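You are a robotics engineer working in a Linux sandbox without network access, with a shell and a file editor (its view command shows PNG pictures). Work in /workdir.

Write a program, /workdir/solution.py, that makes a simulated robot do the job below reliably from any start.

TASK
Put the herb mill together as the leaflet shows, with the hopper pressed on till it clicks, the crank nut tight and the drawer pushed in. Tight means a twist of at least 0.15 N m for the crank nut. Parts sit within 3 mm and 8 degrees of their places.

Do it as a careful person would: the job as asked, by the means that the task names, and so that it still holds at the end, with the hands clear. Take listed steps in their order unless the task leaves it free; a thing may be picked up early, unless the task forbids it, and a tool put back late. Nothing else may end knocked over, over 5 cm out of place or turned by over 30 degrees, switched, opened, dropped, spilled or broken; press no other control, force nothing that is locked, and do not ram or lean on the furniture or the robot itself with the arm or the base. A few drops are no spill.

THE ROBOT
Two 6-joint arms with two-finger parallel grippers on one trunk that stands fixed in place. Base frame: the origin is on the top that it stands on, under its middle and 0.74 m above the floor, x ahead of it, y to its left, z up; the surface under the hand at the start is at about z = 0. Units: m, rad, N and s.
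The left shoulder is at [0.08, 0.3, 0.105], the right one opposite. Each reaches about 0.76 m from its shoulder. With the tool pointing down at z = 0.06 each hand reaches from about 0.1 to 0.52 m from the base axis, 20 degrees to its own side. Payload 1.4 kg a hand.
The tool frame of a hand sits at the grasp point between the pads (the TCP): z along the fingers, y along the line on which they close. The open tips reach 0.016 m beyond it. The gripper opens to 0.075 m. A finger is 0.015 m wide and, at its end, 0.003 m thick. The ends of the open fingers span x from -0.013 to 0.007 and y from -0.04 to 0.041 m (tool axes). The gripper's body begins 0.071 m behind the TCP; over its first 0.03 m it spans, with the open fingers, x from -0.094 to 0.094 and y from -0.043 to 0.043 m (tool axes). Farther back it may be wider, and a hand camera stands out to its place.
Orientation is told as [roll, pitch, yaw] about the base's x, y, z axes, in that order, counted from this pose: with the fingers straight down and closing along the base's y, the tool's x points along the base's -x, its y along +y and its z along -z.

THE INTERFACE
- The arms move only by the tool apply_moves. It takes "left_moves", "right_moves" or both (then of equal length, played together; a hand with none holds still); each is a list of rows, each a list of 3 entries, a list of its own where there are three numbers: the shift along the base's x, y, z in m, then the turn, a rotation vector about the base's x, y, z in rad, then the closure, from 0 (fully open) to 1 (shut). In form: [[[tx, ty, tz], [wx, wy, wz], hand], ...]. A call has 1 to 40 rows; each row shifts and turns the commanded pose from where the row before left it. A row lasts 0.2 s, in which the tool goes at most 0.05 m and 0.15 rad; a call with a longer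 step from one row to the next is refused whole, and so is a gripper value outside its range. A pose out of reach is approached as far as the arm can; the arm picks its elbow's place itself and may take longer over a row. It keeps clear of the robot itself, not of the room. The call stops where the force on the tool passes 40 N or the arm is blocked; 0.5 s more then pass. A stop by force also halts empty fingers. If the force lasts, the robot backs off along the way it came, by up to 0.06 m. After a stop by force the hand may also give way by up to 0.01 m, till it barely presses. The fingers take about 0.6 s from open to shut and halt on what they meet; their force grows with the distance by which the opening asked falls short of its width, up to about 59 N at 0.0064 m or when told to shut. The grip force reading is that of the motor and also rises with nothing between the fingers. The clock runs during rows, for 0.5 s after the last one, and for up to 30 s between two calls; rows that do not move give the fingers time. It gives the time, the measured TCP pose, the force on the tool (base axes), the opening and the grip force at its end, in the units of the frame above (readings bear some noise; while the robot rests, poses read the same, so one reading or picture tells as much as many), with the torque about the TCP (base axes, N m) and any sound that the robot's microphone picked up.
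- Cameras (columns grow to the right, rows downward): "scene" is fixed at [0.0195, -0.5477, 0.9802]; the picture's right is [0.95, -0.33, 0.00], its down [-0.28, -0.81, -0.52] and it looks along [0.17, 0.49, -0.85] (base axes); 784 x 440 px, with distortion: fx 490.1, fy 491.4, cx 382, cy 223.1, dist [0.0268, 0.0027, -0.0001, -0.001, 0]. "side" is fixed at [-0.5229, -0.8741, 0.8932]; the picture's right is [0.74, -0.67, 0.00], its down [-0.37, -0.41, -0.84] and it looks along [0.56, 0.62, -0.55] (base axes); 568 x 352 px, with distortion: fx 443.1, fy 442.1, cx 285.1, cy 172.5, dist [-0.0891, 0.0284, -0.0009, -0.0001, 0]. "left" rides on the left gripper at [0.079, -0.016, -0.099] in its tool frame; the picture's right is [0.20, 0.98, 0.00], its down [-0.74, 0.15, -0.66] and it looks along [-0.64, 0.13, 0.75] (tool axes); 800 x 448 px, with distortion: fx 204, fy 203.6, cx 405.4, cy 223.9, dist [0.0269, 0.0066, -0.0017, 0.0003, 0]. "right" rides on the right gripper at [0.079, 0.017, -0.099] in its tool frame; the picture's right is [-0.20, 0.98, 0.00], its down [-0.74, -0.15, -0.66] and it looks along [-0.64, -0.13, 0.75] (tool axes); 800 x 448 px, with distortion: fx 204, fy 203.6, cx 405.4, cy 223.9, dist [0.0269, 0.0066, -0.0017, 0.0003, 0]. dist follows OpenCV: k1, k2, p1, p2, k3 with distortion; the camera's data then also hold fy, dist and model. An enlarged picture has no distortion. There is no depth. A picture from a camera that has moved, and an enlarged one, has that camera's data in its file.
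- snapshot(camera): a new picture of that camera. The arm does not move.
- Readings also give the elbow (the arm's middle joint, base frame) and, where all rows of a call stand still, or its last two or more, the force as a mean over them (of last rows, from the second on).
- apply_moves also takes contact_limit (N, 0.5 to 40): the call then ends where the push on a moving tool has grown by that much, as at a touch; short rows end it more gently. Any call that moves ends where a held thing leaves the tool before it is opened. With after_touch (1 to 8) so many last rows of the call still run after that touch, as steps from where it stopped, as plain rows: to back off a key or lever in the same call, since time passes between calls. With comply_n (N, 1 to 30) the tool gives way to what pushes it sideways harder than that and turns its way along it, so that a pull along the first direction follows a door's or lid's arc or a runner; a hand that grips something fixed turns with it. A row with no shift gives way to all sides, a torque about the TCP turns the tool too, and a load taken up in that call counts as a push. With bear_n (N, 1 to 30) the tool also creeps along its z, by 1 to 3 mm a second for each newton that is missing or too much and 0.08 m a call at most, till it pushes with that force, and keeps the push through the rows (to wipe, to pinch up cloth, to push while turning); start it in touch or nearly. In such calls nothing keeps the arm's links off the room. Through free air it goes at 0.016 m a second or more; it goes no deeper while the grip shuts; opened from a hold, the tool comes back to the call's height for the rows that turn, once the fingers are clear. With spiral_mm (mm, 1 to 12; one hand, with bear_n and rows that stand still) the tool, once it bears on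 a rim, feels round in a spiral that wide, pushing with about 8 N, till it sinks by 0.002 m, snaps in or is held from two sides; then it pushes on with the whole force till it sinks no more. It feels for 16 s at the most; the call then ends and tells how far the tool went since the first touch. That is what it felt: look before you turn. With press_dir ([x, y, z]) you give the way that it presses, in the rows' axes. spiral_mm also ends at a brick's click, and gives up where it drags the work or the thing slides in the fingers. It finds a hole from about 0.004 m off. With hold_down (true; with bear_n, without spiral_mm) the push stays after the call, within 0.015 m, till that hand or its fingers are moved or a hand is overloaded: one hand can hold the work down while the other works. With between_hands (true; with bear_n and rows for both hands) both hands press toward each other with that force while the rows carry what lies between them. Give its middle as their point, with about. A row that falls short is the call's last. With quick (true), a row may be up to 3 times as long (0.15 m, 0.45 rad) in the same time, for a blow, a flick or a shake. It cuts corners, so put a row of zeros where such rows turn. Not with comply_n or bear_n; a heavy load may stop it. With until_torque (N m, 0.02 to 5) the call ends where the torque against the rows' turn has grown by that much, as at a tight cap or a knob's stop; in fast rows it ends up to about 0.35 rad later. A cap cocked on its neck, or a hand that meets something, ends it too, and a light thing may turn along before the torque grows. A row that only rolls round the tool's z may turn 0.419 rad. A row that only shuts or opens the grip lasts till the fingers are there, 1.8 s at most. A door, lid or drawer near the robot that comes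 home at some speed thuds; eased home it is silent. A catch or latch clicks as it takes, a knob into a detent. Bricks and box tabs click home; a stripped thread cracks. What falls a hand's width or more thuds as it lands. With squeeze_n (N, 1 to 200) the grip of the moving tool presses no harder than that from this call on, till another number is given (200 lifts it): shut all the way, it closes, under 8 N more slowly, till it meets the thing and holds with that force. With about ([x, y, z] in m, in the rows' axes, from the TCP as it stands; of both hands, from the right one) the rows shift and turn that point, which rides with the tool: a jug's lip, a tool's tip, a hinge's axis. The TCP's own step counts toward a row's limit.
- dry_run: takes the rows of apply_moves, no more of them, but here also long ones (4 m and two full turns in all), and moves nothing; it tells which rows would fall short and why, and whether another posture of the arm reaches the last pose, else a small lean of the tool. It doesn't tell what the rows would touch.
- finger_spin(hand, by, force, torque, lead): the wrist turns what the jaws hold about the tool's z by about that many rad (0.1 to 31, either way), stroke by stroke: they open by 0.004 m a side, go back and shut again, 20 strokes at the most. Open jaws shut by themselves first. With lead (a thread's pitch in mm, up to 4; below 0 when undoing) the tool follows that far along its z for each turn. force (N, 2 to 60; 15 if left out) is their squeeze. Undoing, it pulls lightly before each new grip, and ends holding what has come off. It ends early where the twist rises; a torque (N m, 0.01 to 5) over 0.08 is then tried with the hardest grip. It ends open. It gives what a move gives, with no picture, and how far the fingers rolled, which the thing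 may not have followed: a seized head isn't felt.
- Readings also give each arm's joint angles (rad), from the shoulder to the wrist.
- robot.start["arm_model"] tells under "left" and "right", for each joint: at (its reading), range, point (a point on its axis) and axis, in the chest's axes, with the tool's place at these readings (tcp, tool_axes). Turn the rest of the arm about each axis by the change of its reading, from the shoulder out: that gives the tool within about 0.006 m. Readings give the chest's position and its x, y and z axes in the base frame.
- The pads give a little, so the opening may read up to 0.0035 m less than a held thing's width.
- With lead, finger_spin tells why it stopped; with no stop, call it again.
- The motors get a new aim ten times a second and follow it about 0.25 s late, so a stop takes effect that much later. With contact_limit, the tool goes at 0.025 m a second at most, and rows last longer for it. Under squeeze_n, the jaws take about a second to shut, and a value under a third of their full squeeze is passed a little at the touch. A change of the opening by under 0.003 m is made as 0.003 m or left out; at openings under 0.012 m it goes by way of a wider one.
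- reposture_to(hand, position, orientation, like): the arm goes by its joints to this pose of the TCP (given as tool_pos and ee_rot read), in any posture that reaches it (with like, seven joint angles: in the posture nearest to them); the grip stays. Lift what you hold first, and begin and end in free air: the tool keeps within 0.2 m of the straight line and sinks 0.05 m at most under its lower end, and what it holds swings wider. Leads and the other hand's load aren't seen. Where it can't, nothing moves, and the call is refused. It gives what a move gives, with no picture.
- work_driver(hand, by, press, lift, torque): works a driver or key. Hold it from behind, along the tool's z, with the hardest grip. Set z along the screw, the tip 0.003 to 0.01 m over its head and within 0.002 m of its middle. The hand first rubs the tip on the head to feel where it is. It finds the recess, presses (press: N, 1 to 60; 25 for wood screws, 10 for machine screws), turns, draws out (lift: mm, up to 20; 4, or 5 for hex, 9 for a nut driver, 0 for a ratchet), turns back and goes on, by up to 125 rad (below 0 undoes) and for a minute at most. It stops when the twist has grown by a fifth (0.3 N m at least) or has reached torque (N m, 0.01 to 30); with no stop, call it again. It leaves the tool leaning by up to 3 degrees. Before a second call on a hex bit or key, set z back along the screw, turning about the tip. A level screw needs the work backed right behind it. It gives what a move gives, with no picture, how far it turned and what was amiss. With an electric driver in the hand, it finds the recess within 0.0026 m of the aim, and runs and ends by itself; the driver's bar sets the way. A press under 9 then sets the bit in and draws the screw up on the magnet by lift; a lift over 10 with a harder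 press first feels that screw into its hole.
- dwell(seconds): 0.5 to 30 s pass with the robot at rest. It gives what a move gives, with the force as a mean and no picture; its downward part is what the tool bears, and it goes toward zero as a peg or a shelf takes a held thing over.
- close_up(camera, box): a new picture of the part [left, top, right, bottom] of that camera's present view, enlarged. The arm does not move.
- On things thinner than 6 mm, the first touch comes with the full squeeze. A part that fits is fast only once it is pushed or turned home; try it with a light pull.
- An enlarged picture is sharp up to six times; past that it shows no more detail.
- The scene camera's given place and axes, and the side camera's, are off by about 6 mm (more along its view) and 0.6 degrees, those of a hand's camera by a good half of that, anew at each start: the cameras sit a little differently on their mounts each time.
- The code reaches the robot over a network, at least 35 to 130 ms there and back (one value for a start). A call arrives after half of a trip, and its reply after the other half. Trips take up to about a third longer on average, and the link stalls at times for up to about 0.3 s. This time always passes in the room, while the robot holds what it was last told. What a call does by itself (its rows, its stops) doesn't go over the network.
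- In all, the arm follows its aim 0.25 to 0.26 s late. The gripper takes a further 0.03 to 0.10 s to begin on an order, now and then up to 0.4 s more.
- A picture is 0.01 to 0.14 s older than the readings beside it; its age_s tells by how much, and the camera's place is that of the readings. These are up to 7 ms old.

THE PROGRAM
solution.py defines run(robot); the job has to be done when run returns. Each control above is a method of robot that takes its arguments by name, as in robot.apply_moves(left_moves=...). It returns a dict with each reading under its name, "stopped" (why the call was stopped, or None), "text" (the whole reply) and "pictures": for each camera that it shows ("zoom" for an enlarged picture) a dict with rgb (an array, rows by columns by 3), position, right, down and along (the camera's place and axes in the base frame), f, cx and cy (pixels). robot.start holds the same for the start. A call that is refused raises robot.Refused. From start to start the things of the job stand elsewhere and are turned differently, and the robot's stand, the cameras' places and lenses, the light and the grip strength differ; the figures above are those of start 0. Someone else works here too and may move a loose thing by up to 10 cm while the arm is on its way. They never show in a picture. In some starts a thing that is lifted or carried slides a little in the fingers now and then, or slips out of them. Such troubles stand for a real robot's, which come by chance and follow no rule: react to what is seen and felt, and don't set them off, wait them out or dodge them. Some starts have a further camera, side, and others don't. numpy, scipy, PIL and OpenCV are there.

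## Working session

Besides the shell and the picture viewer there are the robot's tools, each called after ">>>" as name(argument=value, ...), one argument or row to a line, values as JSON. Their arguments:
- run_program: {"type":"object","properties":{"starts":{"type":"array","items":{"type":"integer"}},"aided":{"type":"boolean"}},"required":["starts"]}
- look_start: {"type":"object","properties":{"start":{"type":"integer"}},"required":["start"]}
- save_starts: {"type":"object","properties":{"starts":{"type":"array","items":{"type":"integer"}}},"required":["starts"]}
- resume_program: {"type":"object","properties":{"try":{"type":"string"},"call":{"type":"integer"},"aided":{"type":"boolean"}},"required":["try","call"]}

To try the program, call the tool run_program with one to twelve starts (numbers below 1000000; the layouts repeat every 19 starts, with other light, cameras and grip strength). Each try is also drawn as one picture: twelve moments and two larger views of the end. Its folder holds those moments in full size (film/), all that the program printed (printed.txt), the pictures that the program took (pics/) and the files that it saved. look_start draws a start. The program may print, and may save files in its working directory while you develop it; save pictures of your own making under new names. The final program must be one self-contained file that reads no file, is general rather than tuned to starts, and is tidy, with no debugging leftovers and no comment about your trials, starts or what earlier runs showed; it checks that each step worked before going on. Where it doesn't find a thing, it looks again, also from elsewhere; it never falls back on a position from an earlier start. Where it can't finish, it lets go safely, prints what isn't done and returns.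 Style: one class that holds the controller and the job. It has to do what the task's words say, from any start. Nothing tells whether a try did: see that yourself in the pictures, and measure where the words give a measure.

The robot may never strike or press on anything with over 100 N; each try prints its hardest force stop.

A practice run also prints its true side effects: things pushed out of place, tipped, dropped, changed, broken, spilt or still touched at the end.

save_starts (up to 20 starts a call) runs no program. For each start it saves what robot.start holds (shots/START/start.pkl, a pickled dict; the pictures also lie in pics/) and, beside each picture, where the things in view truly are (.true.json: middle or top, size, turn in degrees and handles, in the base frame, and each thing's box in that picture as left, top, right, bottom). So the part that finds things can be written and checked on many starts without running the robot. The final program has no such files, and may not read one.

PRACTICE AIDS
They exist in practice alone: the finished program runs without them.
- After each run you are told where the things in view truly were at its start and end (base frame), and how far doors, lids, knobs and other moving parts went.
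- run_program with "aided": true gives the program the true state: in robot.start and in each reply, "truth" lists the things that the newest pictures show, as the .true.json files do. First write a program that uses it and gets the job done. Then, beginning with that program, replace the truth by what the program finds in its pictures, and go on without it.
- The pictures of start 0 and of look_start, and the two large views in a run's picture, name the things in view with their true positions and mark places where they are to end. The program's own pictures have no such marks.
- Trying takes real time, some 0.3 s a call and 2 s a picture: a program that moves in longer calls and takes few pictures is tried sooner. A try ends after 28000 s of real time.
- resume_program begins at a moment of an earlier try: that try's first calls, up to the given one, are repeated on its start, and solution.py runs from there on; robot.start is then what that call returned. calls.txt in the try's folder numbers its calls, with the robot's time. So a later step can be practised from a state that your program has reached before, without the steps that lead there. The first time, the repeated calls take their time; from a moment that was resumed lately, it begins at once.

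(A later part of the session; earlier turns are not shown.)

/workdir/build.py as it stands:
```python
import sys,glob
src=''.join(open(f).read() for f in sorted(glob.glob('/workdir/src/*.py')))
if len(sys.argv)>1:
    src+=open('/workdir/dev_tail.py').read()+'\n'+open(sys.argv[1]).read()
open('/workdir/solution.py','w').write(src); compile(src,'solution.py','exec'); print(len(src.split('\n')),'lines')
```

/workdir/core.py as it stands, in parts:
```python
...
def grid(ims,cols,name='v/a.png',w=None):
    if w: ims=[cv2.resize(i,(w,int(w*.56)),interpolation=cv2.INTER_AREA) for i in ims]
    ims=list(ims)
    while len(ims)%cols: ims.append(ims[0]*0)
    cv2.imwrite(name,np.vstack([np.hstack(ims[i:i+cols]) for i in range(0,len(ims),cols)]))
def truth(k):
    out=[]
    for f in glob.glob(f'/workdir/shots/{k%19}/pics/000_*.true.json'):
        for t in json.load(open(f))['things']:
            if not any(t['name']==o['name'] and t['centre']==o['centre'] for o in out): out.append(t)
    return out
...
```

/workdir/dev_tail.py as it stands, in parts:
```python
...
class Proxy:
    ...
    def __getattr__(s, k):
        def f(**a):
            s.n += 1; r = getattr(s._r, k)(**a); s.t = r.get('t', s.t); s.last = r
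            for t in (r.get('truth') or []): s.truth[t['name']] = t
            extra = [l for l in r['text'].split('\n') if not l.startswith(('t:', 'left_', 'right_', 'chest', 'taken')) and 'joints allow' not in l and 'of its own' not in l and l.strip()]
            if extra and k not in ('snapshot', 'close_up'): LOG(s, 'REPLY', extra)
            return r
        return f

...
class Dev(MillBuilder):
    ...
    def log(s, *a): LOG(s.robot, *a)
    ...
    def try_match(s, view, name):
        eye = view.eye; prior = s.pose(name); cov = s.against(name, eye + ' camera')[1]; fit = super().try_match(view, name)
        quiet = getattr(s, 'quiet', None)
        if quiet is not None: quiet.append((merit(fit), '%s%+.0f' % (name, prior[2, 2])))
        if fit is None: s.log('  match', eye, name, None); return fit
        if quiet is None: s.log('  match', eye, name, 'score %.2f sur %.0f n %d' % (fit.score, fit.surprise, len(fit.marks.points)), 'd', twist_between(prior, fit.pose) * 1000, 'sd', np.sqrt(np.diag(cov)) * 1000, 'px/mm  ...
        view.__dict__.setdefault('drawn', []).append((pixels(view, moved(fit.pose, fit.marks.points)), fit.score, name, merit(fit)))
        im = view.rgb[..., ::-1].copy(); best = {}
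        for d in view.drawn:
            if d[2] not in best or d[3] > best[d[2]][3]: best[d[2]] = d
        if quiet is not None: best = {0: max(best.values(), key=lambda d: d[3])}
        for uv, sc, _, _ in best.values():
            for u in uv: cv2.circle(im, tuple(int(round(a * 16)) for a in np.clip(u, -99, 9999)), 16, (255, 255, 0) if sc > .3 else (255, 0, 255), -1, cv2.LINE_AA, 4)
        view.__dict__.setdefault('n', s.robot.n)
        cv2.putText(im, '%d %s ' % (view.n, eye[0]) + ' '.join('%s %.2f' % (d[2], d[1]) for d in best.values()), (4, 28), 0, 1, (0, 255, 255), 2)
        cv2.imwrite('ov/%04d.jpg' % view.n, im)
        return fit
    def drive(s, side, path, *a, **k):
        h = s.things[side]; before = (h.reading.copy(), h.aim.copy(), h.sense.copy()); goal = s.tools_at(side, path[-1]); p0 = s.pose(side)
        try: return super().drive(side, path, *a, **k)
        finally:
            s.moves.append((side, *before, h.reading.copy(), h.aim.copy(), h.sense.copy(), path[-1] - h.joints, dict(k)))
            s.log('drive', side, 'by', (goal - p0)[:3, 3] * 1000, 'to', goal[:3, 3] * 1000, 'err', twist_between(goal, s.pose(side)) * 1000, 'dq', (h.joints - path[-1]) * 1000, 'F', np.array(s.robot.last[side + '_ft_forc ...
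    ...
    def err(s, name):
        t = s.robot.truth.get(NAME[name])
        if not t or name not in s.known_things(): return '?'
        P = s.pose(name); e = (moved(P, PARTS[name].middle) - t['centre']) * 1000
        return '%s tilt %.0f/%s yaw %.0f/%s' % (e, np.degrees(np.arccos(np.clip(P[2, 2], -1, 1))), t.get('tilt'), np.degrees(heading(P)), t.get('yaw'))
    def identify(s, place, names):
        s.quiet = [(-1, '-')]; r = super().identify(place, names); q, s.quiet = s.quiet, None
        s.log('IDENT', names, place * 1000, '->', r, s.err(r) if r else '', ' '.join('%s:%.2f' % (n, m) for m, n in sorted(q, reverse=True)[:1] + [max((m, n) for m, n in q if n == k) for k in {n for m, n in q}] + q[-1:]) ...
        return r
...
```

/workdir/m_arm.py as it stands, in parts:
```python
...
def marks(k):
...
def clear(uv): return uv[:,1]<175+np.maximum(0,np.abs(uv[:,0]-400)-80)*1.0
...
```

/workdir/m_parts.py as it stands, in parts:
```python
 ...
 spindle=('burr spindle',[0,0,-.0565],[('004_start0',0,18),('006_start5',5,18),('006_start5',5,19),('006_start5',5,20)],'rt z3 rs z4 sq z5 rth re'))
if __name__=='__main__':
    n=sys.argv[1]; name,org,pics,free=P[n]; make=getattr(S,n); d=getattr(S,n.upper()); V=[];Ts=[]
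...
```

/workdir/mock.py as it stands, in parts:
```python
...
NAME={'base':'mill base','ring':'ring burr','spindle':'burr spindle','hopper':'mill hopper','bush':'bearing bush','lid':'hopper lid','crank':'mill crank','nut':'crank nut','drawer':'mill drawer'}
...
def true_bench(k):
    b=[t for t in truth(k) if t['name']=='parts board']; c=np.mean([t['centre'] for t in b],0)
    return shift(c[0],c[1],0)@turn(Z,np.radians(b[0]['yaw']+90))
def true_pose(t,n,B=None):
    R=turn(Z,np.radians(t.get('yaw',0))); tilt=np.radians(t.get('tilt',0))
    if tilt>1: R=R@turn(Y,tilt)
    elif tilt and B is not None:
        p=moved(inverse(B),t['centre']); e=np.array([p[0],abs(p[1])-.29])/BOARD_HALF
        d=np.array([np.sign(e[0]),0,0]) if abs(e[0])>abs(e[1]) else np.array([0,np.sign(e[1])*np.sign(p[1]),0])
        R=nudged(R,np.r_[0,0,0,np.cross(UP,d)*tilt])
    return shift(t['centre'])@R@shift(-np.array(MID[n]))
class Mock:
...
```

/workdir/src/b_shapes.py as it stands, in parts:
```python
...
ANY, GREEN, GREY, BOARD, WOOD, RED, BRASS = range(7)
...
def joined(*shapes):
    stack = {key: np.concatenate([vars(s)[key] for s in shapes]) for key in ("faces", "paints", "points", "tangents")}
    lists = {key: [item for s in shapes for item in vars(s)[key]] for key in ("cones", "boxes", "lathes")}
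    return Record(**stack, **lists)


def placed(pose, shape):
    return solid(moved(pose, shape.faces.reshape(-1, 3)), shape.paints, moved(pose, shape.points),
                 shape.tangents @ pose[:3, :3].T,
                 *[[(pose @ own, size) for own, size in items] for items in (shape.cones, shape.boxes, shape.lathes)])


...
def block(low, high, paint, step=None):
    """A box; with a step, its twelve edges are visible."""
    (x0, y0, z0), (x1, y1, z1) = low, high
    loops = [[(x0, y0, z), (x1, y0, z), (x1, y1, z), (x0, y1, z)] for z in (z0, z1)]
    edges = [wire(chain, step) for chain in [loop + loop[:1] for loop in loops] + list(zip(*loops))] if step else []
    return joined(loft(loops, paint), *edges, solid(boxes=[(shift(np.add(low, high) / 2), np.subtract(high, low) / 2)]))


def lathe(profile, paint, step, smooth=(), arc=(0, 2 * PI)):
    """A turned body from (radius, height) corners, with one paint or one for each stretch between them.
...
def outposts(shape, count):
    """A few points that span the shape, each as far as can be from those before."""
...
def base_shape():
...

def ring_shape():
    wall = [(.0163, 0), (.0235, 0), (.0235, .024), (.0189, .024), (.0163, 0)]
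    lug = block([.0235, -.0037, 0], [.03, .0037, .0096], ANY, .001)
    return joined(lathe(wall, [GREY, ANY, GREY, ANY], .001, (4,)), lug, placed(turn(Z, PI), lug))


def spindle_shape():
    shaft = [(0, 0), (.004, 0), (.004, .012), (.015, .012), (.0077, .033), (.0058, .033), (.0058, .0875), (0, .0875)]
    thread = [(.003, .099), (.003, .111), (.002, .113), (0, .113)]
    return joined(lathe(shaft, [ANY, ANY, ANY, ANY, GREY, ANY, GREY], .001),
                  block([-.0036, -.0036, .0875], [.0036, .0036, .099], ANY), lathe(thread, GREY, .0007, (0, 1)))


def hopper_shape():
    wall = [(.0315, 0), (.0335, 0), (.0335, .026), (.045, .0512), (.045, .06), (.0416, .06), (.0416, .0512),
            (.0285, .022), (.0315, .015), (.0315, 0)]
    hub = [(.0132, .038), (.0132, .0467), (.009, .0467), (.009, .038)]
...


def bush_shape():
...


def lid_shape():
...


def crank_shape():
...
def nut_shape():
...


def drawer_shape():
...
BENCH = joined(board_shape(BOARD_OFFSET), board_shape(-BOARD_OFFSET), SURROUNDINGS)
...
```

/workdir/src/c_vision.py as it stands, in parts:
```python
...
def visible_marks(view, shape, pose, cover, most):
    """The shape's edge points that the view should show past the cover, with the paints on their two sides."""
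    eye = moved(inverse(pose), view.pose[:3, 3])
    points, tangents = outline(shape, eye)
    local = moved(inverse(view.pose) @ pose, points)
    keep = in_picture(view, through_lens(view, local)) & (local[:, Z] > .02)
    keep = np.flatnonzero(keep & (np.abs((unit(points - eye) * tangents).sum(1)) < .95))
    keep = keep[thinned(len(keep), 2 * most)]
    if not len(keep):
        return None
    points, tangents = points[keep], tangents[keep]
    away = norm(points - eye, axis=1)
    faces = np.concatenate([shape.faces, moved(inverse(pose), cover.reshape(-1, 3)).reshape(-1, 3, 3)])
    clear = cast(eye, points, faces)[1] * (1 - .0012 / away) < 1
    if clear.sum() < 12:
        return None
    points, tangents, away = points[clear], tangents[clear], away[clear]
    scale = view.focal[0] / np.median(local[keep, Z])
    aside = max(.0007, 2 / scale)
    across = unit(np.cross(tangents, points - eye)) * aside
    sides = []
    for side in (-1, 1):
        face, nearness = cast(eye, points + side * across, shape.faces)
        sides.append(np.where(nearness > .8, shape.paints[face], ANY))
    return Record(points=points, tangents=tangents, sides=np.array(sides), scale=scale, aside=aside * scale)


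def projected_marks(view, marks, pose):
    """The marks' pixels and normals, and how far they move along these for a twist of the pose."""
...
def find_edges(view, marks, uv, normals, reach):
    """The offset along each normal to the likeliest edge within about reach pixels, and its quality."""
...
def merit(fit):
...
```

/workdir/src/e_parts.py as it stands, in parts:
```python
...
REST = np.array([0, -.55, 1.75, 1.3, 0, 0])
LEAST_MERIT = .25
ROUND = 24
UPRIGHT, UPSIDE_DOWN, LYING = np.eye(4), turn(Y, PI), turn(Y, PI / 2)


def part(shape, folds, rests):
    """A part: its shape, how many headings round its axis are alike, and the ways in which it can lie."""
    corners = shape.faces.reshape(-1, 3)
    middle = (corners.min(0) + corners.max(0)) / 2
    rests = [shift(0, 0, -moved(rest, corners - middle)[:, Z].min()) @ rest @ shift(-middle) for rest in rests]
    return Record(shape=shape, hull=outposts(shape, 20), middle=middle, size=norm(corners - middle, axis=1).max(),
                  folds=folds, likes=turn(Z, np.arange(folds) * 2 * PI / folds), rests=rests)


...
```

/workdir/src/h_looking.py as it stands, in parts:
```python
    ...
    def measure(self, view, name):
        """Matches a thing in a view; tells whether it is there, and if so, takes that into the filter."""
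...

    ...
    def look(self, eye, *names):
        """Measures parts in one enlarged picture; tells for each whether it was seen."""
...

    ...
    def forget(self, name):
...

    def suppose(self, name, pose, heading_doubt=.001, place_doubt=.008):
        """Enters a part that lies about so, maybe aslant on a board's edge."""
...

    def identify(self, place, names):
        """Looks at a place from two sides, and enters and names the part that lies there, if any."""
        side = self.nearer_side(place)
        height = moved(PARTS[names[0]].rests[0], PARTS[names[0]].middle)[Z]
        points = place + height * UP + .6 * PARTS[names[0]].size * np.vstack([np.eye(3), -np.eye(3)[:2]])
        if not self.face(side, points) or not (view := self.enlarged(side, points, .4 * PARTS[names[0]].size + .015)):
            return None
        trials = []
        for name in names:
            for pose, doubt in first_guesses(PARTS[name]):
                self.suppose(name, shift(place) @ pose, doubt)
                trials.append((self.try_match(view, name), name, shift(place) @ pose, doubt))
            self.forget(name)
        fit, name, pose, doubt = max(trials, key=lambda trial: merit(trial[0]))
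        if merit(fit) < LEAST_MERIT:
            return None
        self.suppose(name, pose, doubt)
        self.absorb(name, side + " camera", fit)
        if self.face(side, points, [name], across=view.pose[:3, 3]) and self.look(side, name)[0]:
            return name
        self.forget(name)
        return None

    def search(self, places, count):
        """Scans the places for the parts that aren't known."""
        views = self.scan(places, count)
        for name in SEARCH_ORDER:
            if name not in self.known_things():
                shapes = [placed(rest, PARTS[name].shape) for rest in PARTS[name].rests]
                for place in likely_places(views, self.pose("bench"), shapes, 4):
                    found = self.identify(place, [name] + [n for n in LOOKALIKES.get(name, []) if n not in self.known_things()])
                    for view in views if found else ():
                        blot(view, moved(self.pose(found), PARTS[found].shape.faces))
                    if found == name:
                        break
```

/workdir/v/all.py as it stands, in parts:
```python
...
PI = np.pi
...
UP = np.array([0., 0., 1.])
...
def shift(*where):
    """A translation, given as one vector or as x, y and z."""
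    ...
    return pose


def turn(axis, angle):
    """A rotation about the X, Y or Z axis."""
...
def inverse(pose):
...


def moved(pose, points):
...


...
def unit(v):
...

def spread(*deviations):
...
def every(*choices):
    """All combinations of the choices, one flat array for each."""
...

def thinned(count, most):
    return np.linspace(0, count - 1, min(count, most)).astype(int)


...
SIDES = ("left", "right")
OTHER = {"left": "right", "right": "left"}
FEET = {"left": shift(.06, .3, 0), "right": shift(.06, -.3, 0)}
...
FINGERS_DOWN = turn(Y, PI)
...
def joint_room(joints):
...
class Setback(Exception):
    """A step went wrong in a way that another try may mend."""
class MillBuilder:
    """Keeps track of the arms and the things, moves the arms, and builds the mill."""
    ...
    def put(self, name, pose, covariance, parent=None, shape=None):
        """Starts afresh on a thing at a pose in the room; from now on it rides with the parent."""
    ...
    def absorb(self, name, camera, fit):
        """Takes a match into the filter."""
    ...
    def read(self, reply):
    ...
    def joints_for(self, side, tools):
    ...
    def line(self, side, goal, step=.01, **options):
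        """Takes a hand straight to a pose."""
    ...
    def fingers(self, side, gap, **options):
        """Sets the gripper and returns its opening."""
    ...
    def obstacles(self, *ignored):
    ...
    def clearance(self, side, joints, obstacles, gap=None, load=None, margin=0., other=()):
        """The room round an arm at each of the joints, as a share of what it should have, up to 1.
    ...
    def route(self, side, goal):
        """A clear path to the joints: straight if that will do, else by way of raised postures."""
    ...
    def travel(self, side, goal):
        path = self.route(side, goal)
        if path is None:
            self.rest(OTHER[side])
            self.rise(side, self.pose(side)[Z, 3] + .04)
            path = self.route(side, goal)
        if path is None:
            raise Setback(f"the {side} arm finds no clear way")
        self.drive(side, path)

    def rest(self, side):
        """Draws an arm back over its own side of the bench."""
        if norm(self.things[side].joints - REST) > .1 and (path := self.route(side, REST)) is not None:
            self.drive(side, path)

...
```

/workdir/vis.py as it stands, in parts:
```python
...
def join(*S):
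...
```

View /workdir/v/a.png

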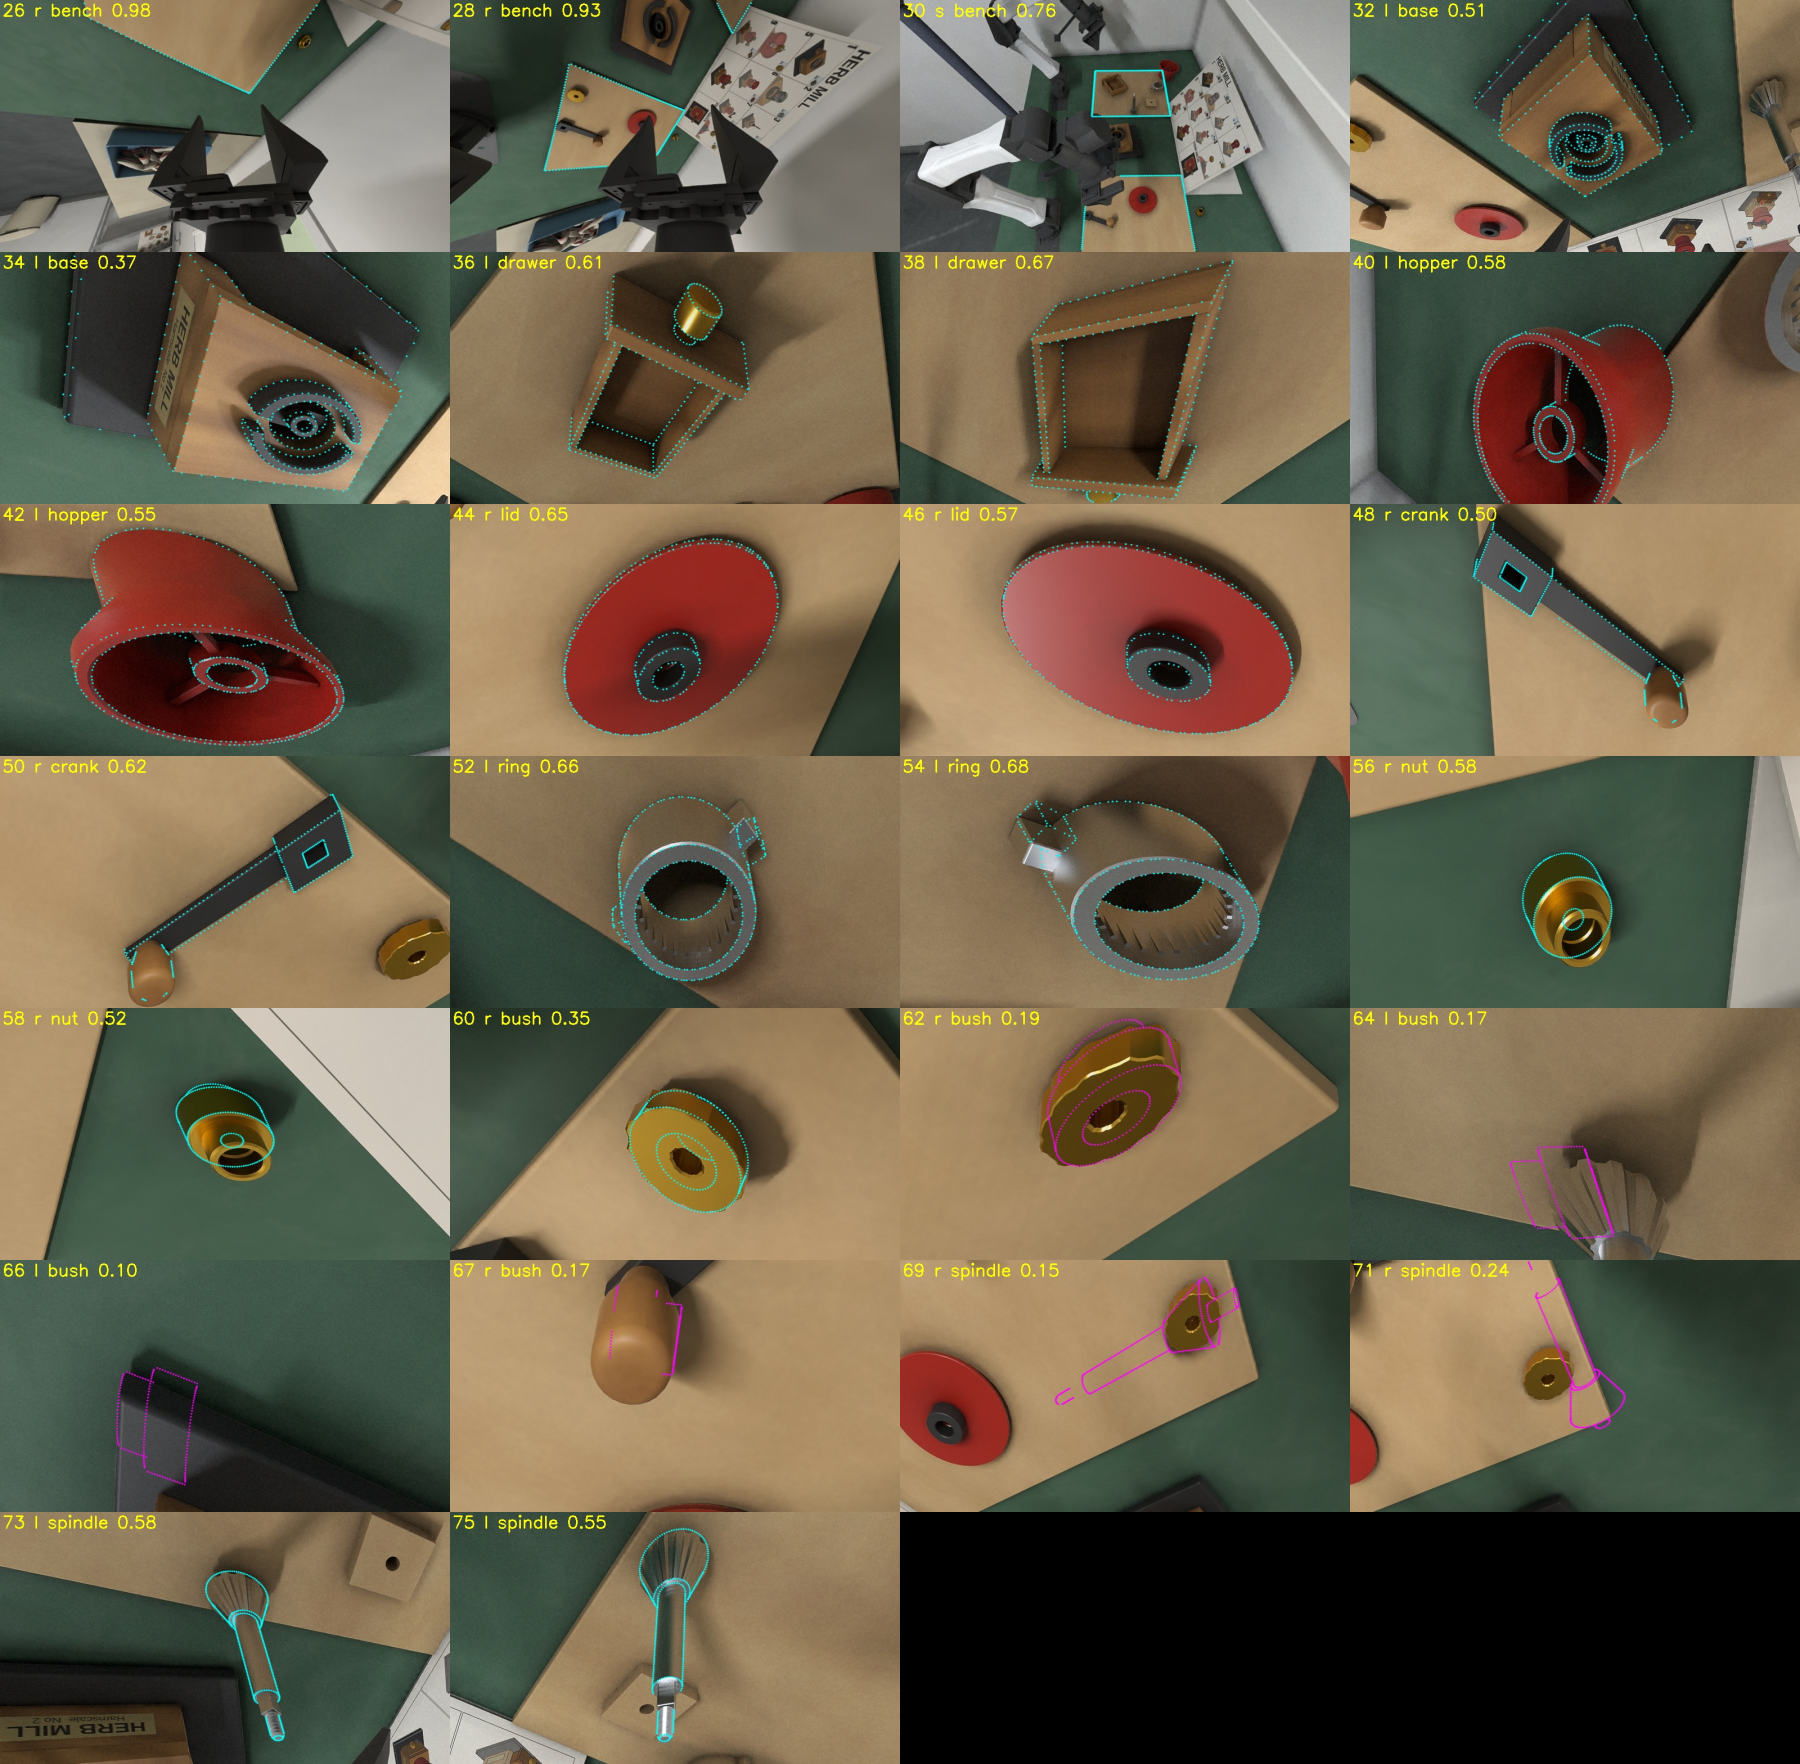

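```bash
cd /workdir; grep -h "IDENT \['ring" runs/012_start*/log.txt | cut -c1-100; ls runs/012_start0/pics | sed -n 40,60p | tr '\n' ' '; python3 - <<'E'
from core import *
ims=[]
for k in (0,2,5,10):
    for n in (52,54): ims.append(cv2.imread(f'runs/012_start{k}/ov/{n:04d}.jpg'))
grid(ims,3,w=620)
E
```

```text
  54  109.0 IDENT ['ring'] [202.   39.4  -0. ] -> ring [ 2.8 -2.9  1.7] tilt 0/0 yaw 95/-126.0 ring+
  54  108.2 IDENT ['ring'] [348.9  66.5   8. ] -> ring [ 6.1 -1.   0.5] tilt 0/0 yaw 108/-71.0 ring+
  54  117.2 IDENT ['ring'] [449.5 362.1   8. ] -> ring [-9.2  3.1  1.1] tilt 0/0 yaw 115/-65.0 ring+
  54  111.5 IDENT ['ring'] [514.9 295.9   8. ] -> ring [11.6  2.4 -0.1] tilt 0/0 yaw 152/-15.0 ring+
042_zoom.png 044_zoom.json 044_zoom.png 047_zoom.json 047_zoom.png 049_zoom.json 049_zoom.png 052_zoom.json 052_zoom.png 055_zoom.json 055_zoom.png 058_zoom.json 058_zoom.png 060_zoom.json 060_zoom.png 063_zoom.json 063_zoom.png 065_zoom.json 065_zoom.png 068_zoom.json 068_zoom.png 
```

View /workdir/v/a.png

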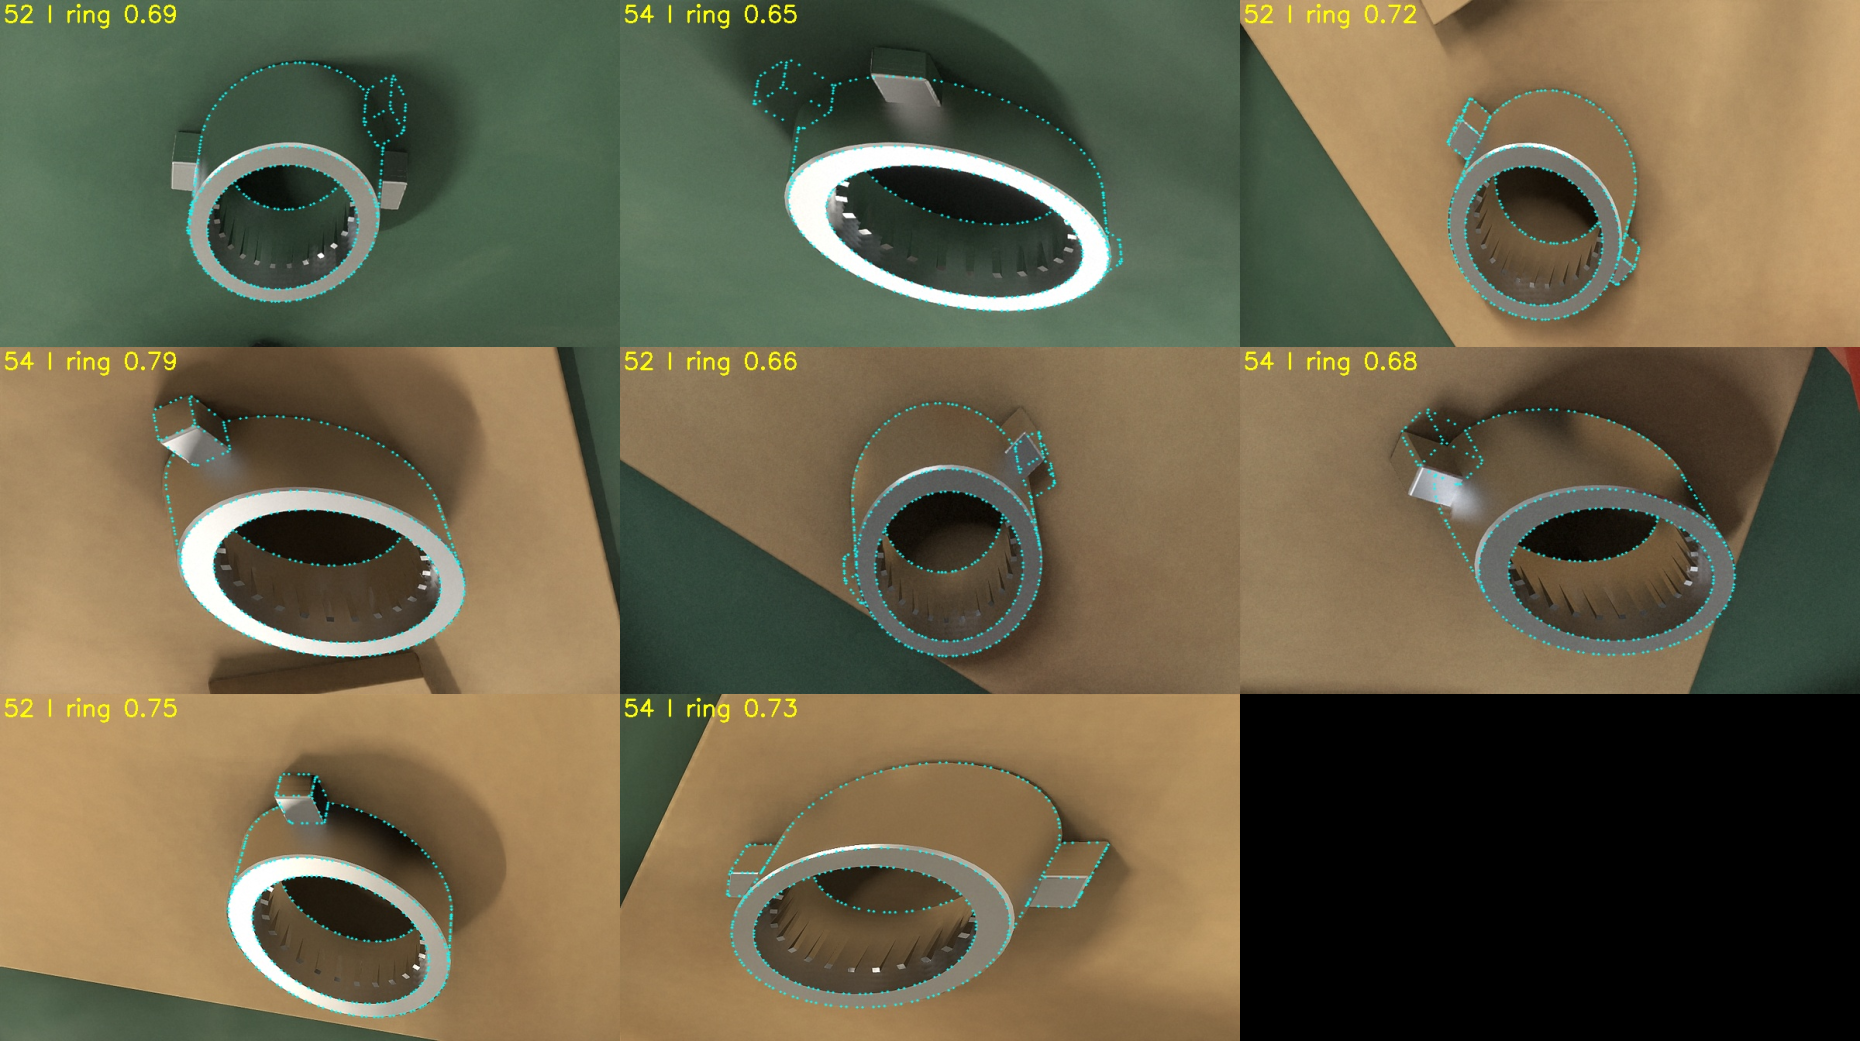

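```bash
cd /workdir; cat > ed.py <<'E'
def sub(f,a,b,n=1):
    f='/workdir/'+(f if '.' in f else [g for g in __import__('glob').glob('src/*.py',root_dir='/workdir') if g.startswith('src/'+f)][0])
    s=open(f).read(); assert a in s,(f,a); open(f,'w').write(s.replace(a,b,n))
def between(f,a,b,new):
    f='/workdir/'+(f if '.' in f else [g for g in __import__('glob').glob('src/*.py',root_dir='/workdir') if g.startswith('src/'+f)][0])
    s=open(f).read(); i=s.index(a); j=s.index(b,i) if b else len(s); open(f,'w').write(s[:i]+new+s[j:])
E
python3 - <<'E'
from ed import *
between('b','def ring_shape','def spindle_shape','''def lugs_shape():
    lug = joined(block([.0235, -.0037, 0], [.03, .0037, .0096], ANY, .001), block([.0235, -.0037, .0096], [.03, .0037, .00961], GREY))
    return joined(lug, placed(turn(Z, PI), lug))


def ring_shape():
    wall = [(.0163, 0), (.0235, 0), (.0235, .024), (.0189, .024), (.0163, 0)]
    return joined(lathe(wall, [GREY, ANY, GREY, ANY], .001, (4,)), lugs_shape())


''')
sub('c','''    keep = keep[thinned(len(keep), 2 * most)]
    if not len(keep):''','''    count, keep = len(keep), keep[thinned(len(keep), 2 * most)]
    if not count:''')
sub('c','sides=np.array(sides), scale=scale, aside=aside * scale)','sides=np.array(sides), scale=scale, aside=aside * scale,\n                  count=count * clear.mean())')
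open('src/c_vision.py','a').write('''

def support(fit):
    """How much of the picture's edges a fit explains, less those that it claims in vain."""
    return -np.inf if fit is None else (merit(fit) - .2) * fit.marks.count


def heading_support(view, key, poses, cover):
    """How well the edges of a key, such as a lug or a square shank, show at each of the poses."""
    ratings = np.zeros(len(poses))
    for i, pose in enumerate(poses):
        if marks := visible_marks(view, key, pose, cover, 100):
            reach = max(1.5, .0004 * marks.scale)
            errors, quality = find_edges(view, marks, *projected_marks(view, marks, pose)[:2], reach)
            ratings[i] = (np.mean(quality * np.exp(-.5 * (errors / reach) ** 2)) - .2) * marks.count
    return ratings
''')
sub('h','''        fit, name, pose, doubt = max(trials, key=lambda trial: merit(trial[0]))
        if merit(fit) < LEAST_MERIT:
            return None
        self.suppose(name, pose, doubt)
        self.absorb(name, side + " camera", fit)
''','''        fit, name, pose, doubt = max(trials, key=lambda trial: support(trial[0]))
        if merit(fit) < LEAST_MERIT:
            return None
        if name == "ring":
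            poses = fit.pose @ turn(Z, np.arange(0, PI, .04))
            wall = moved(fit.pose, lathe([(0, 0), (.0232, 0), (.0232, .024), (0, .024)], ANY, 1).faces)
            pose, doubt = poses[heading_support(view, lugs_shape(), poses, wall).argmax()], .03
        self.suppose(name, pose, doubt)
        if name == "ring":
            self.measure(view, name)
        else:
            self.absorb(name, side + " camera", fit)
''')
sub('dev_tail.py',"quiet.append((merit(fit), '%s%+.0f' % (name, prior[2, 2])))","quiet.append((support(fit), '%s%+.0f' % (name, prior[2, 2]), merit(fit)))")
between('dev_tail.py',"        s.quiet = [","        return r\nNAME","""        s.quiet = []; r = super().identify(place, names); q, s.quiet = s.quiet, None
        s.log('IDENT', names, place * 1000, '->', r, s.err(r) if r else '', ' '.join('%s:%.0f/%.2f' % (n, u, m) for u, n, m in sorted([max(e for e in q[:-1] if e[1] == k) for k in {e[1] for e in q[:-1]}], reverse=True)[:3] + q[-1:]))
""")
sub('dev_tail.py',"fit.score, name, merit(fit)))","fit.score, name, support(fit)))")
E
```

```text
(no output)
```

```bash
cd /workdir; python3 - <<'E'
from ed import *
between('e','def part(shape','SEARCH_ORDER','''def grips(centres, headings, tilts):
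    """Tool poses in a part's frame that have the pads on a centre, by heading and by tilt about the closing line."""
    which, angle, tilt = every(range(len(centres)), np.radians(headings), np.radians(tilts))
    return turn(Z, angle) @ shift(np.array(centres)[which]) @ turn(Y, -tilt) @ FINGERS_DOWN @ shift(0, 0, -PAD)


def part(shape, folds, rests, holds, width, seat, entry):
    """A part: how many headings round its axis are alike, the ways it can lie, its grips and their width,
    its seat in the base's frame, and the shift from there that sets it free."""
    corners = shape.faces.reshape(-1, 3)
    middle = (corners.min(0) + corners.max(0)) / 2
    rests = [shift(0, 0, -moved(rest, corners - middle)[:, Z].min()) @ rest @ shift(-middle) for rest in rests]
    return Record(shape=shape, hull=outposts(shape, 20), middle=middle, size=norm(corners - middle, axis=1).max(),
                  folds=folds, likes=turn(Z, np.arange(folds) * 2 * PI / folds), rests=rests,
                  grips=holds, width=width, seat=shift(seat), entry=np.array(entry, float))


TILTS, ALL_TILTS = np.arange(-45, 61, 7.5), np.arange(-180, 180, 7.5)
PARTS = {
    "base": part(base_shape(), 1, [UPRIGHT], grips([(0, 0, .069)], range(0, 360, 15), TILTS), .062, (0, 0, 0), (0, 0, 0)),
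    "ring": part(ring_shape(), 2, [UPRIGHT, UPSIDE_DOWN, turn(X, PI / 2)],
                 grips([(0, 0, .022)], range(-45, 46, 15), ALL_TILTS), .047, (0, 0, .058), (0, 0, .0115)),
    "spindle": part(spindle_shape(), ROUND, [UPRIGHT, turn(Y, 1.693)],
                    grips([(0, 0, .072), (0, 0, .055)], [0], ALL_TILTS), .0116, (0, 0, .046), (0, 0, .036)),
    "hopper": part(hopper_shape(), ROUND, [UPRIGHT, UPSIDE_DOWN, turn(Y, 1.35)],
                   grips([(0, .0433, .058), (0, -.0433, .058)], [0], ALL_TILTS), .0034, (0, 0, .058), (0, 0, .101)),
    "bush": part(bush_shape(), ROUND, [UPRIGHT, UPSIDE_DOWN, LYING],
                 grips([(0, 0, .017), (0, 0, .013)], [0], ALL_TILTS), .023, (0, 0, .097), (0, 0, .062)),
    "lid": part(lid_shape(), ROUND, [UPRIGHT, UPSIDE_DOWN],
                grips([(0, 0, .021)], [0], TILTS), .026, (0, 0, .1125), (0, 0, .0465)),
    "crank": part(crank_shape(), 1, [UPRIGHT, turn(X, PI / 2), turn(X, -PI / 2)],
                  grips([(0, 0, .011)], [0, 180], TILTS), .0224, (0, 0, .1335), (0, 0, .0255)),
    "nut": part(nut_shape(), ROUND, [UPRIGHT, UPSIDE_DOWN, LYING],
                grips([(0, 0, .012)], [0], ALL_TILTS), .025, (0, 0, .1455), (0, 0, .0135)),
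    "drawer": part(drawer_shape(), 1, [UPRIGHT], grips([(0, -.0348, .026)], [0], TILTS), .008, (0, -.0192, .012), (0, -.0873, 0)),
}
''')
sub('e','ROUND = 24\n','ROUND = 24\nPAD = .009\n')
E
python3 -c "
from core import *
for n,p in PARTS.items(): print(n,len(p.grips),p.middle,p.size)"
```

```text
base 360 [ 0.     -0.013   0.0348] 0.11161345125028614
ring 336 [0.    0.    0.012] 0.032522146300636434
spindle 96 [0.0001 0.     0.0565] 0.05664732723273298
hopper 96 [0.0001 0.     0.03  ] 0.054158355231008405
bush 96 [0.     0.     0.0094] 0.014821352839737675
lid 15 [0.0001 0.     0.0105] 0.04536658948309973
crank 30 [0.0376 0.     0.017 ] 0.05292223067860991
nut 48 [0.    0.    0.007] 0.014413882197381801
drawer 15 [ 0.     -0.0001  0.0186] 0.06921287813694789
```

```bash
cd /workdir; python3 - <<'E'
from ed import *
sub('e','return turn(Z, angle) @ shift(np.array(centres)[which]) @ turn(Y, -tilt)','return shift(np.array(centres)[which]) @ turn(Z, angle) @ turn(Y, -tilt)')
sub('e','grips([(0, .0433, .058), (0, -.0433, .058)], [0], ALL_TILTS)','grips([(0, .0433, .056)], [0, 180], ALL_TILTS)')
sub('e','grips([(0, 0, .022)], range(-45, 46, 15), ALL_TILTS)','grips([(0, 0, .021)], range(0, 180, 15), ALL_TILTS)')
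sub('e','grips([(0, -.0348, .026)], [0], TILTS)','grips([(0, -.0348, .026)], [0, 180], TILTS)')
between('g','    def rest(self, side)',None,'''    def rest(self, side, other=()):
        """Draws an arm back over its own side of the bench, and off the given joints of the other arm."""
        outward = np.sign(FEET[side][Y, 3])
        choices = REST + np.outer([0, .5, 1, -.5, 1.4, -1], [outward, 0, 0, 0, 0, 0])
        for goal in choices[self.clearance(side, choices, self.obstacles(), margin=.04, other=other) >= 1]:
            if norm(self.things[side].joints - goal) < .1:
                return
            if (path := self.route(side, goal)) is not None:
                self.drive(side, path)
                return

    def make_room(self, side, postures):
        """Has the other arm keep off these joints of an arm."""
        if self.clearance(OTHER[side], self.things[OTHER[side]].joints[None], [], margin=.04, other=postures)[0] < 1:
            self.rest(OTHER[side], postures)
''')
sub('g','self.rest(OTHER[side])\n            self.rise','self.rest(OTHER[side], np.linspace(self.things[side].joints, goal, 5))\n            self.rise')
open('src/i_handling.py','w').write('''
    # ------------------------------------------------------------ choosing grips

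    def rate_paths(self, side, paths, obstacles, gap):
        """Rates paths of tool poses, stacked along the first axis, by the room in the joints and round the arm."""
        joints = self.joints_for(side, np.array(paths))
        rating = np.clip(joint_room(joints).min(0) / .3, 0, 1) / (1 + joints[0] ** 2 @ [0, 0, 0, 0, .15, .05])
        room = np.ones(rating.shape)
        for step in joints:
            good = (rating > .15) & (room > .1)
            if good.any():
                room[good] = np.minimum(room[good], self.clearance(side, step[good], obstacles, gap))
        return np.where((rating > .15) & (room > .1), rating * np.sqrt(np.abs(room)), 0)

    def pick_ratings(self, side, name, pose, among=slice(None)):
        """For each grip of a part at a pose, its rating and the tool's pose."""
        part = PARTS[name]
        tools = pose @ part.likes[:, None] @ part.grips[among]
        rating = self.rate_paths(side, [tools, tools @ APPROACH, shift(LIFT * UP) @ tools],
                                 self.obstacles(name), part.width + OPENING)
        rating *= self.rate_paths(side, [tools, tools @ APPROACH], [(pose, part.shape)], part.width + OPENING) > 0
        return best_of(rating, tools)

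    def seats(self, name):
        """The poses in which a part is rightly seated."""
        return self.pose("base") @ PARTS[name].seat @ PARTS[name].likes

    def seat_ratings(self, side, name):
        part, seats = PARTS[name], self.seats(name)[:, None]
        hover = shift(part.entry + HOVER * unit(part.entry))
        way = self.pose("base") @ hover @ inverse(self.pose("base"))
        tools = seats @ part.grips
        return best_of(self.rate_paths(side, [shift(.002 * UP) @ tools, way @ tools, tools @ APPROACH],
                                       self.obstacles(name), part.width + OPENING / 2), tools)

    # ------------------------------------------------------------ picking and seating

    def pick(self, side, name, tool):
        """Takes a part with the tool at about that pose, and lifts it."""
        part, grip = PARTS[name], inverse(self.pose(name)) @ tool
        self.make_room(side, self.joints_for(side, np.array([tool, tool @ APPROACH])))
        self.fingers(side, part.width + OPENING)
        self.travel(side, self.joints_for(side, tool @ APPROACH))
        for share in (.4, 0):
            if not self.look(side, name)[0]:
                self.forget(name)
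                raise Setback(f"the {name} isn't where it was")
            self.line(side, self.pose(name) @ grip @ shift(share * APPROACH[:3, 3]), pace=.4)
        self.look(side, name)
        self.fingers(side, 0)
        self.put(name, self.pose(name), spread(*[.001] * 3, *[.03] * 3), side)
        self.line(side, shift(LIFT * UP) @ self.pose(side), pace=.4)
        if not self.look(side, name)[0]:
            raise Setback(f"the {name} isn't in the hand")
''')
sub('e','PAD = .009\n','PAD, OPENING, LIFT, HOVER = .009, .018, .03, .012\nAPPROACH = shift(0, 0, -.04)\n')
sub('a','''def thinned(count, most):''','''def best_of(ratings, poses):
    """The best rating along the first axis, and the pose that has it."""
    return ratings.max(0), poses[ratings.argmax(0), np.arange(ratings.shape[1])]


def thinned(count, most):''')
E
cat > t_plan.py <<'E'
from mock import *
def world(k):
    b=MillBuilder(Mock(k)); B=true_bench(k); tr={t['name']:t for t in truth(k)}
    b.put('bench',B,np.eye(6)*1e-8,shape=BENCH)
    for n in PARTS: b.put(n,true_pose(tr[NAME[n]],n,B),np.eye(6)*1e-8,shape=PARTS[n].shape)
    return b
def tiltof(n,i): g=PARTS[n].grips[i]; return np.degrees(np.arctan2(-g[2,0],-g[2,2]))
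if __name__=='__main__':
  for k in map(int,sys.argv[1:]):
    b=world(k); t0=time.time(); out=''
    for n in list(PARTS)[1:-1]:
        s=''
        for side in SIDES:
            p=b.pick_ratings(side,n,b.pose(n))[0]; q=b.seat_ratings(side,n)[0]; r=p*q; i=r.argmax()
            s+=' %s%.2f@%.0f'%(side[0],r[i],tiltof(n,i)) if r[i]>0 else ' %s(%.1f,%.1f)'%(side[0],p.max(),q.max())
        out+=n[:3]+s+'|'; b.put(n,b.seats(n)[0],np.eye(6)*1e-8,'base')
    print(k,out,'%.0fs'%(time.time()-t0))
E
python3 t_plan.py $(seq 0 18)
```

```text
0 rin l0.95@15 r0.93@15|spi l1.00@23 r0.99@53|hop l1.00@38 r1.00@38|bus l1.00@38 r1.00@30|lid l(0.0,1.0) r1.00@30|cra l(1.0,1.0) r(1.0,0.0)|nut l(0.0,1.0) r1.00@30| 2s
1 rin l1.00@30 r0.99@15|spi l1.00@38 r(0.0,1.0)|hop l1.00@45 r1.00@45|bus l(0.0,1.0) r0.92@38|lid l(0.0,1.0) r1.00@38|cra l(0.0,0.9) r(1.0,0.9)|nut l(0.0,1.0) r1.00@23| 2s
2 rin l0.96@15 r(0.0,1.0)|spi l1.00@15 r0.99@60|hop l1.00@30 r(0.0,1.0)|bus l(0.0,1.0) r(0.8,1.0)|lid l1.00@23 r1.00@38|cra l(0.0,0.2) r(1.0,1.0)|nut l(0.0,1.0) r1.00@30| 2s
3 rin l1.00@15 r(0.0,1.0)|spi l1.00@15 r(0.0,1.0)|hop l1.00@30 r(0.0,1.0)|bus l1.00@23 r(1.0,0.9)|lid l1.00@30 r0.51@53|cra l0.95@23 r(1.0,0.0)|nut l0.82@38 r(1.0,1.0)| 2s
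4 rin l0.98@23 r(0.0,1.0)|spi l1.00@23 r1.00@23|hop l1.00@38 r0.58@60|bus l0.83@45 r1.00@30|lid l0.92@45 r1.00@30|cra l(0.0,1.0) r0.18@-37|nut l(0.0,1.0) r1.00@30| 2s
5 rin l0.99@23 r(0.0,1.0)|spi l1.00@23 r0.99@38|hop l1.00@38 r(0.0,1.0)|bus l(0.0,1.0) r(0.5,1.0)|lid l0.72@45 r1.00@30|cra l(0.0,1.0) r0.76@30|nut l1.00@30 r0.96@30| 2s
6 rin l0.99@15 r1.00@30|spi l1.00@23 r(0.0,1.0)|hop l1.00@38 r(0.0,1.0)|bus l0.37@45 r1.00@30|lid l0.92@45 r1.00@30|cra l(0.0,0.4) r0.28@23|nut l(0.0,1.0) r1.00@30| 2s
7 rin l0.99@15 r0.31@45|spi l1.00@23 r1.00@30|hop l1.00@38 r(0.0,1.0)|bus l0.31@45 r0.97@23|lid l(0.0,1.0) r1.00@30|cra l(0.0,0.0) r0.96@23|nut l0.61@45 r1.00@30| 2s
8 rin l1.00@15 r0.90@45|spi l1.00@30 r1.00@23|hop l1.00@30 r(0.0,1.0)|bus l0.66@45 r0.94@30|lid l1.00@23 r1.00@30|cra l(0.0,1.0) r(1.0,0.0)|nut l(0.0,1.0) r1.00@30| 2s
9 rin l0.96@15 r(0.0,1.0)|spi l1.00@15 r1.00@38|hop l1.00@30 r(0.0,1.0)|bus l1.00@23 r0.62@38|lid l(0.0,1.0) r0.92@45|cra l0.83@30 r(1.0,0.0)|nut l1.00@23 r0.66@38| 2s
10 rin l0.94@23 r0.95@15|spi l(0.0,1.0) r(0.0,1.0)|hop l1.00@45 r(0.0,1.0)|bus l(0.0,1.0) r1.00@23|lid l(0.0,1.0) r1.00@23|cra l(0.0,0.0) r(1.0,1.0)|nut l(0.0,1.0) r1.00@23| 2s
11 rin l0.98@15 r0.99@23|spi l1.00@23 r1.00@30|hop l1.00@38 r1.00@45|bus l1.00@38 r1.00@30|lid l1.00@30 r0.95@30|cra l(0.0,0.9) r(1.0,0.9)|nut l(0.0,1.0) r1.00@30| 2s
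12 rin l1.00@15 r0.93@38|spi l1.00@23 r(0.0,1.0)|hop l1.00@30 r(0.0,1.0)|bus l(0.0,1.0) r(0.0,1.0)|lid l0.69@45 r1.00@30|cra l(1.0,1.0) r(1.0,0.2)|nut l1.00@38 r0.93@30| 2s
13 rin l0.94@15 r(0.0,1.0)|spi l1.00@15 r0.45@68|hop l1.00@30 r(0.0,1.0)|bus l1.00@23 r(1.0,0.9)|lid l1.00@23 r(1.0,0.9)|cra l(0.0,0.0) r(1.0,0.0)|nut l1.00@23 r(1.0,1.0)| 2s
14 rin l0.97@30 r(0.0,1.0)|spi l(0.6,1.0) r(0.0,1.0)|hop l1.00@30 r(0.0,1.0)|bus l(0.0,1.0) r1.00@30|lid l(0.0,1.0) r1.00@38|cra l(0.0,0.0) r(0.9,1.0)|nut l0.87@23 r0.98@30| 2s
15 rin l0.97@15 r0.93@23|spi l1.00@23 r0.93@60|hop l1.00@30 r(0.0,1.0)|bus l1.00@23 r1.00@30|lid l0.99@30 r1.00@30|cra l(0.9,1.0) r(0.9,0.0)|nut l(0.0,1.0) r1.00@30| 2s
16 rin l1.00@15 r0.98@38|spi l1.00@23 r(0.0,1.0)|hop l1.00@30 r(0.0,1.0)|bus l0.33@45 r1.00@38|lid l0.77@45 r0.90@38|cra l(0.0,0.0) r(1.0,1.0)|nut l(0.0,1.0) r0.96@38| 2s
17 rin l0.99@15 r0.94@30|spi l1.00@23 r1.00@30|hop l1.00@30 r(0.0,1.0)|bus l(0.0,1.0) r1.00@38|lid l1.00@30 r0.94@38|cra l(0.0,0.2) r0.97@38|nut l1.00@30 r0.98@38| 2s
18 rin l0.99@15 r0.90@45|spi l1.00@23 r1.00@30|hop l1.00@30 r(0.0,1.0)|bus l0.80@38 r0.84@38|lid l1.00@30 r1.00@38|cra l(0.0,1.0) r(0.9,0.9)|nut l0.96@38 r0.91@38| 2s
```

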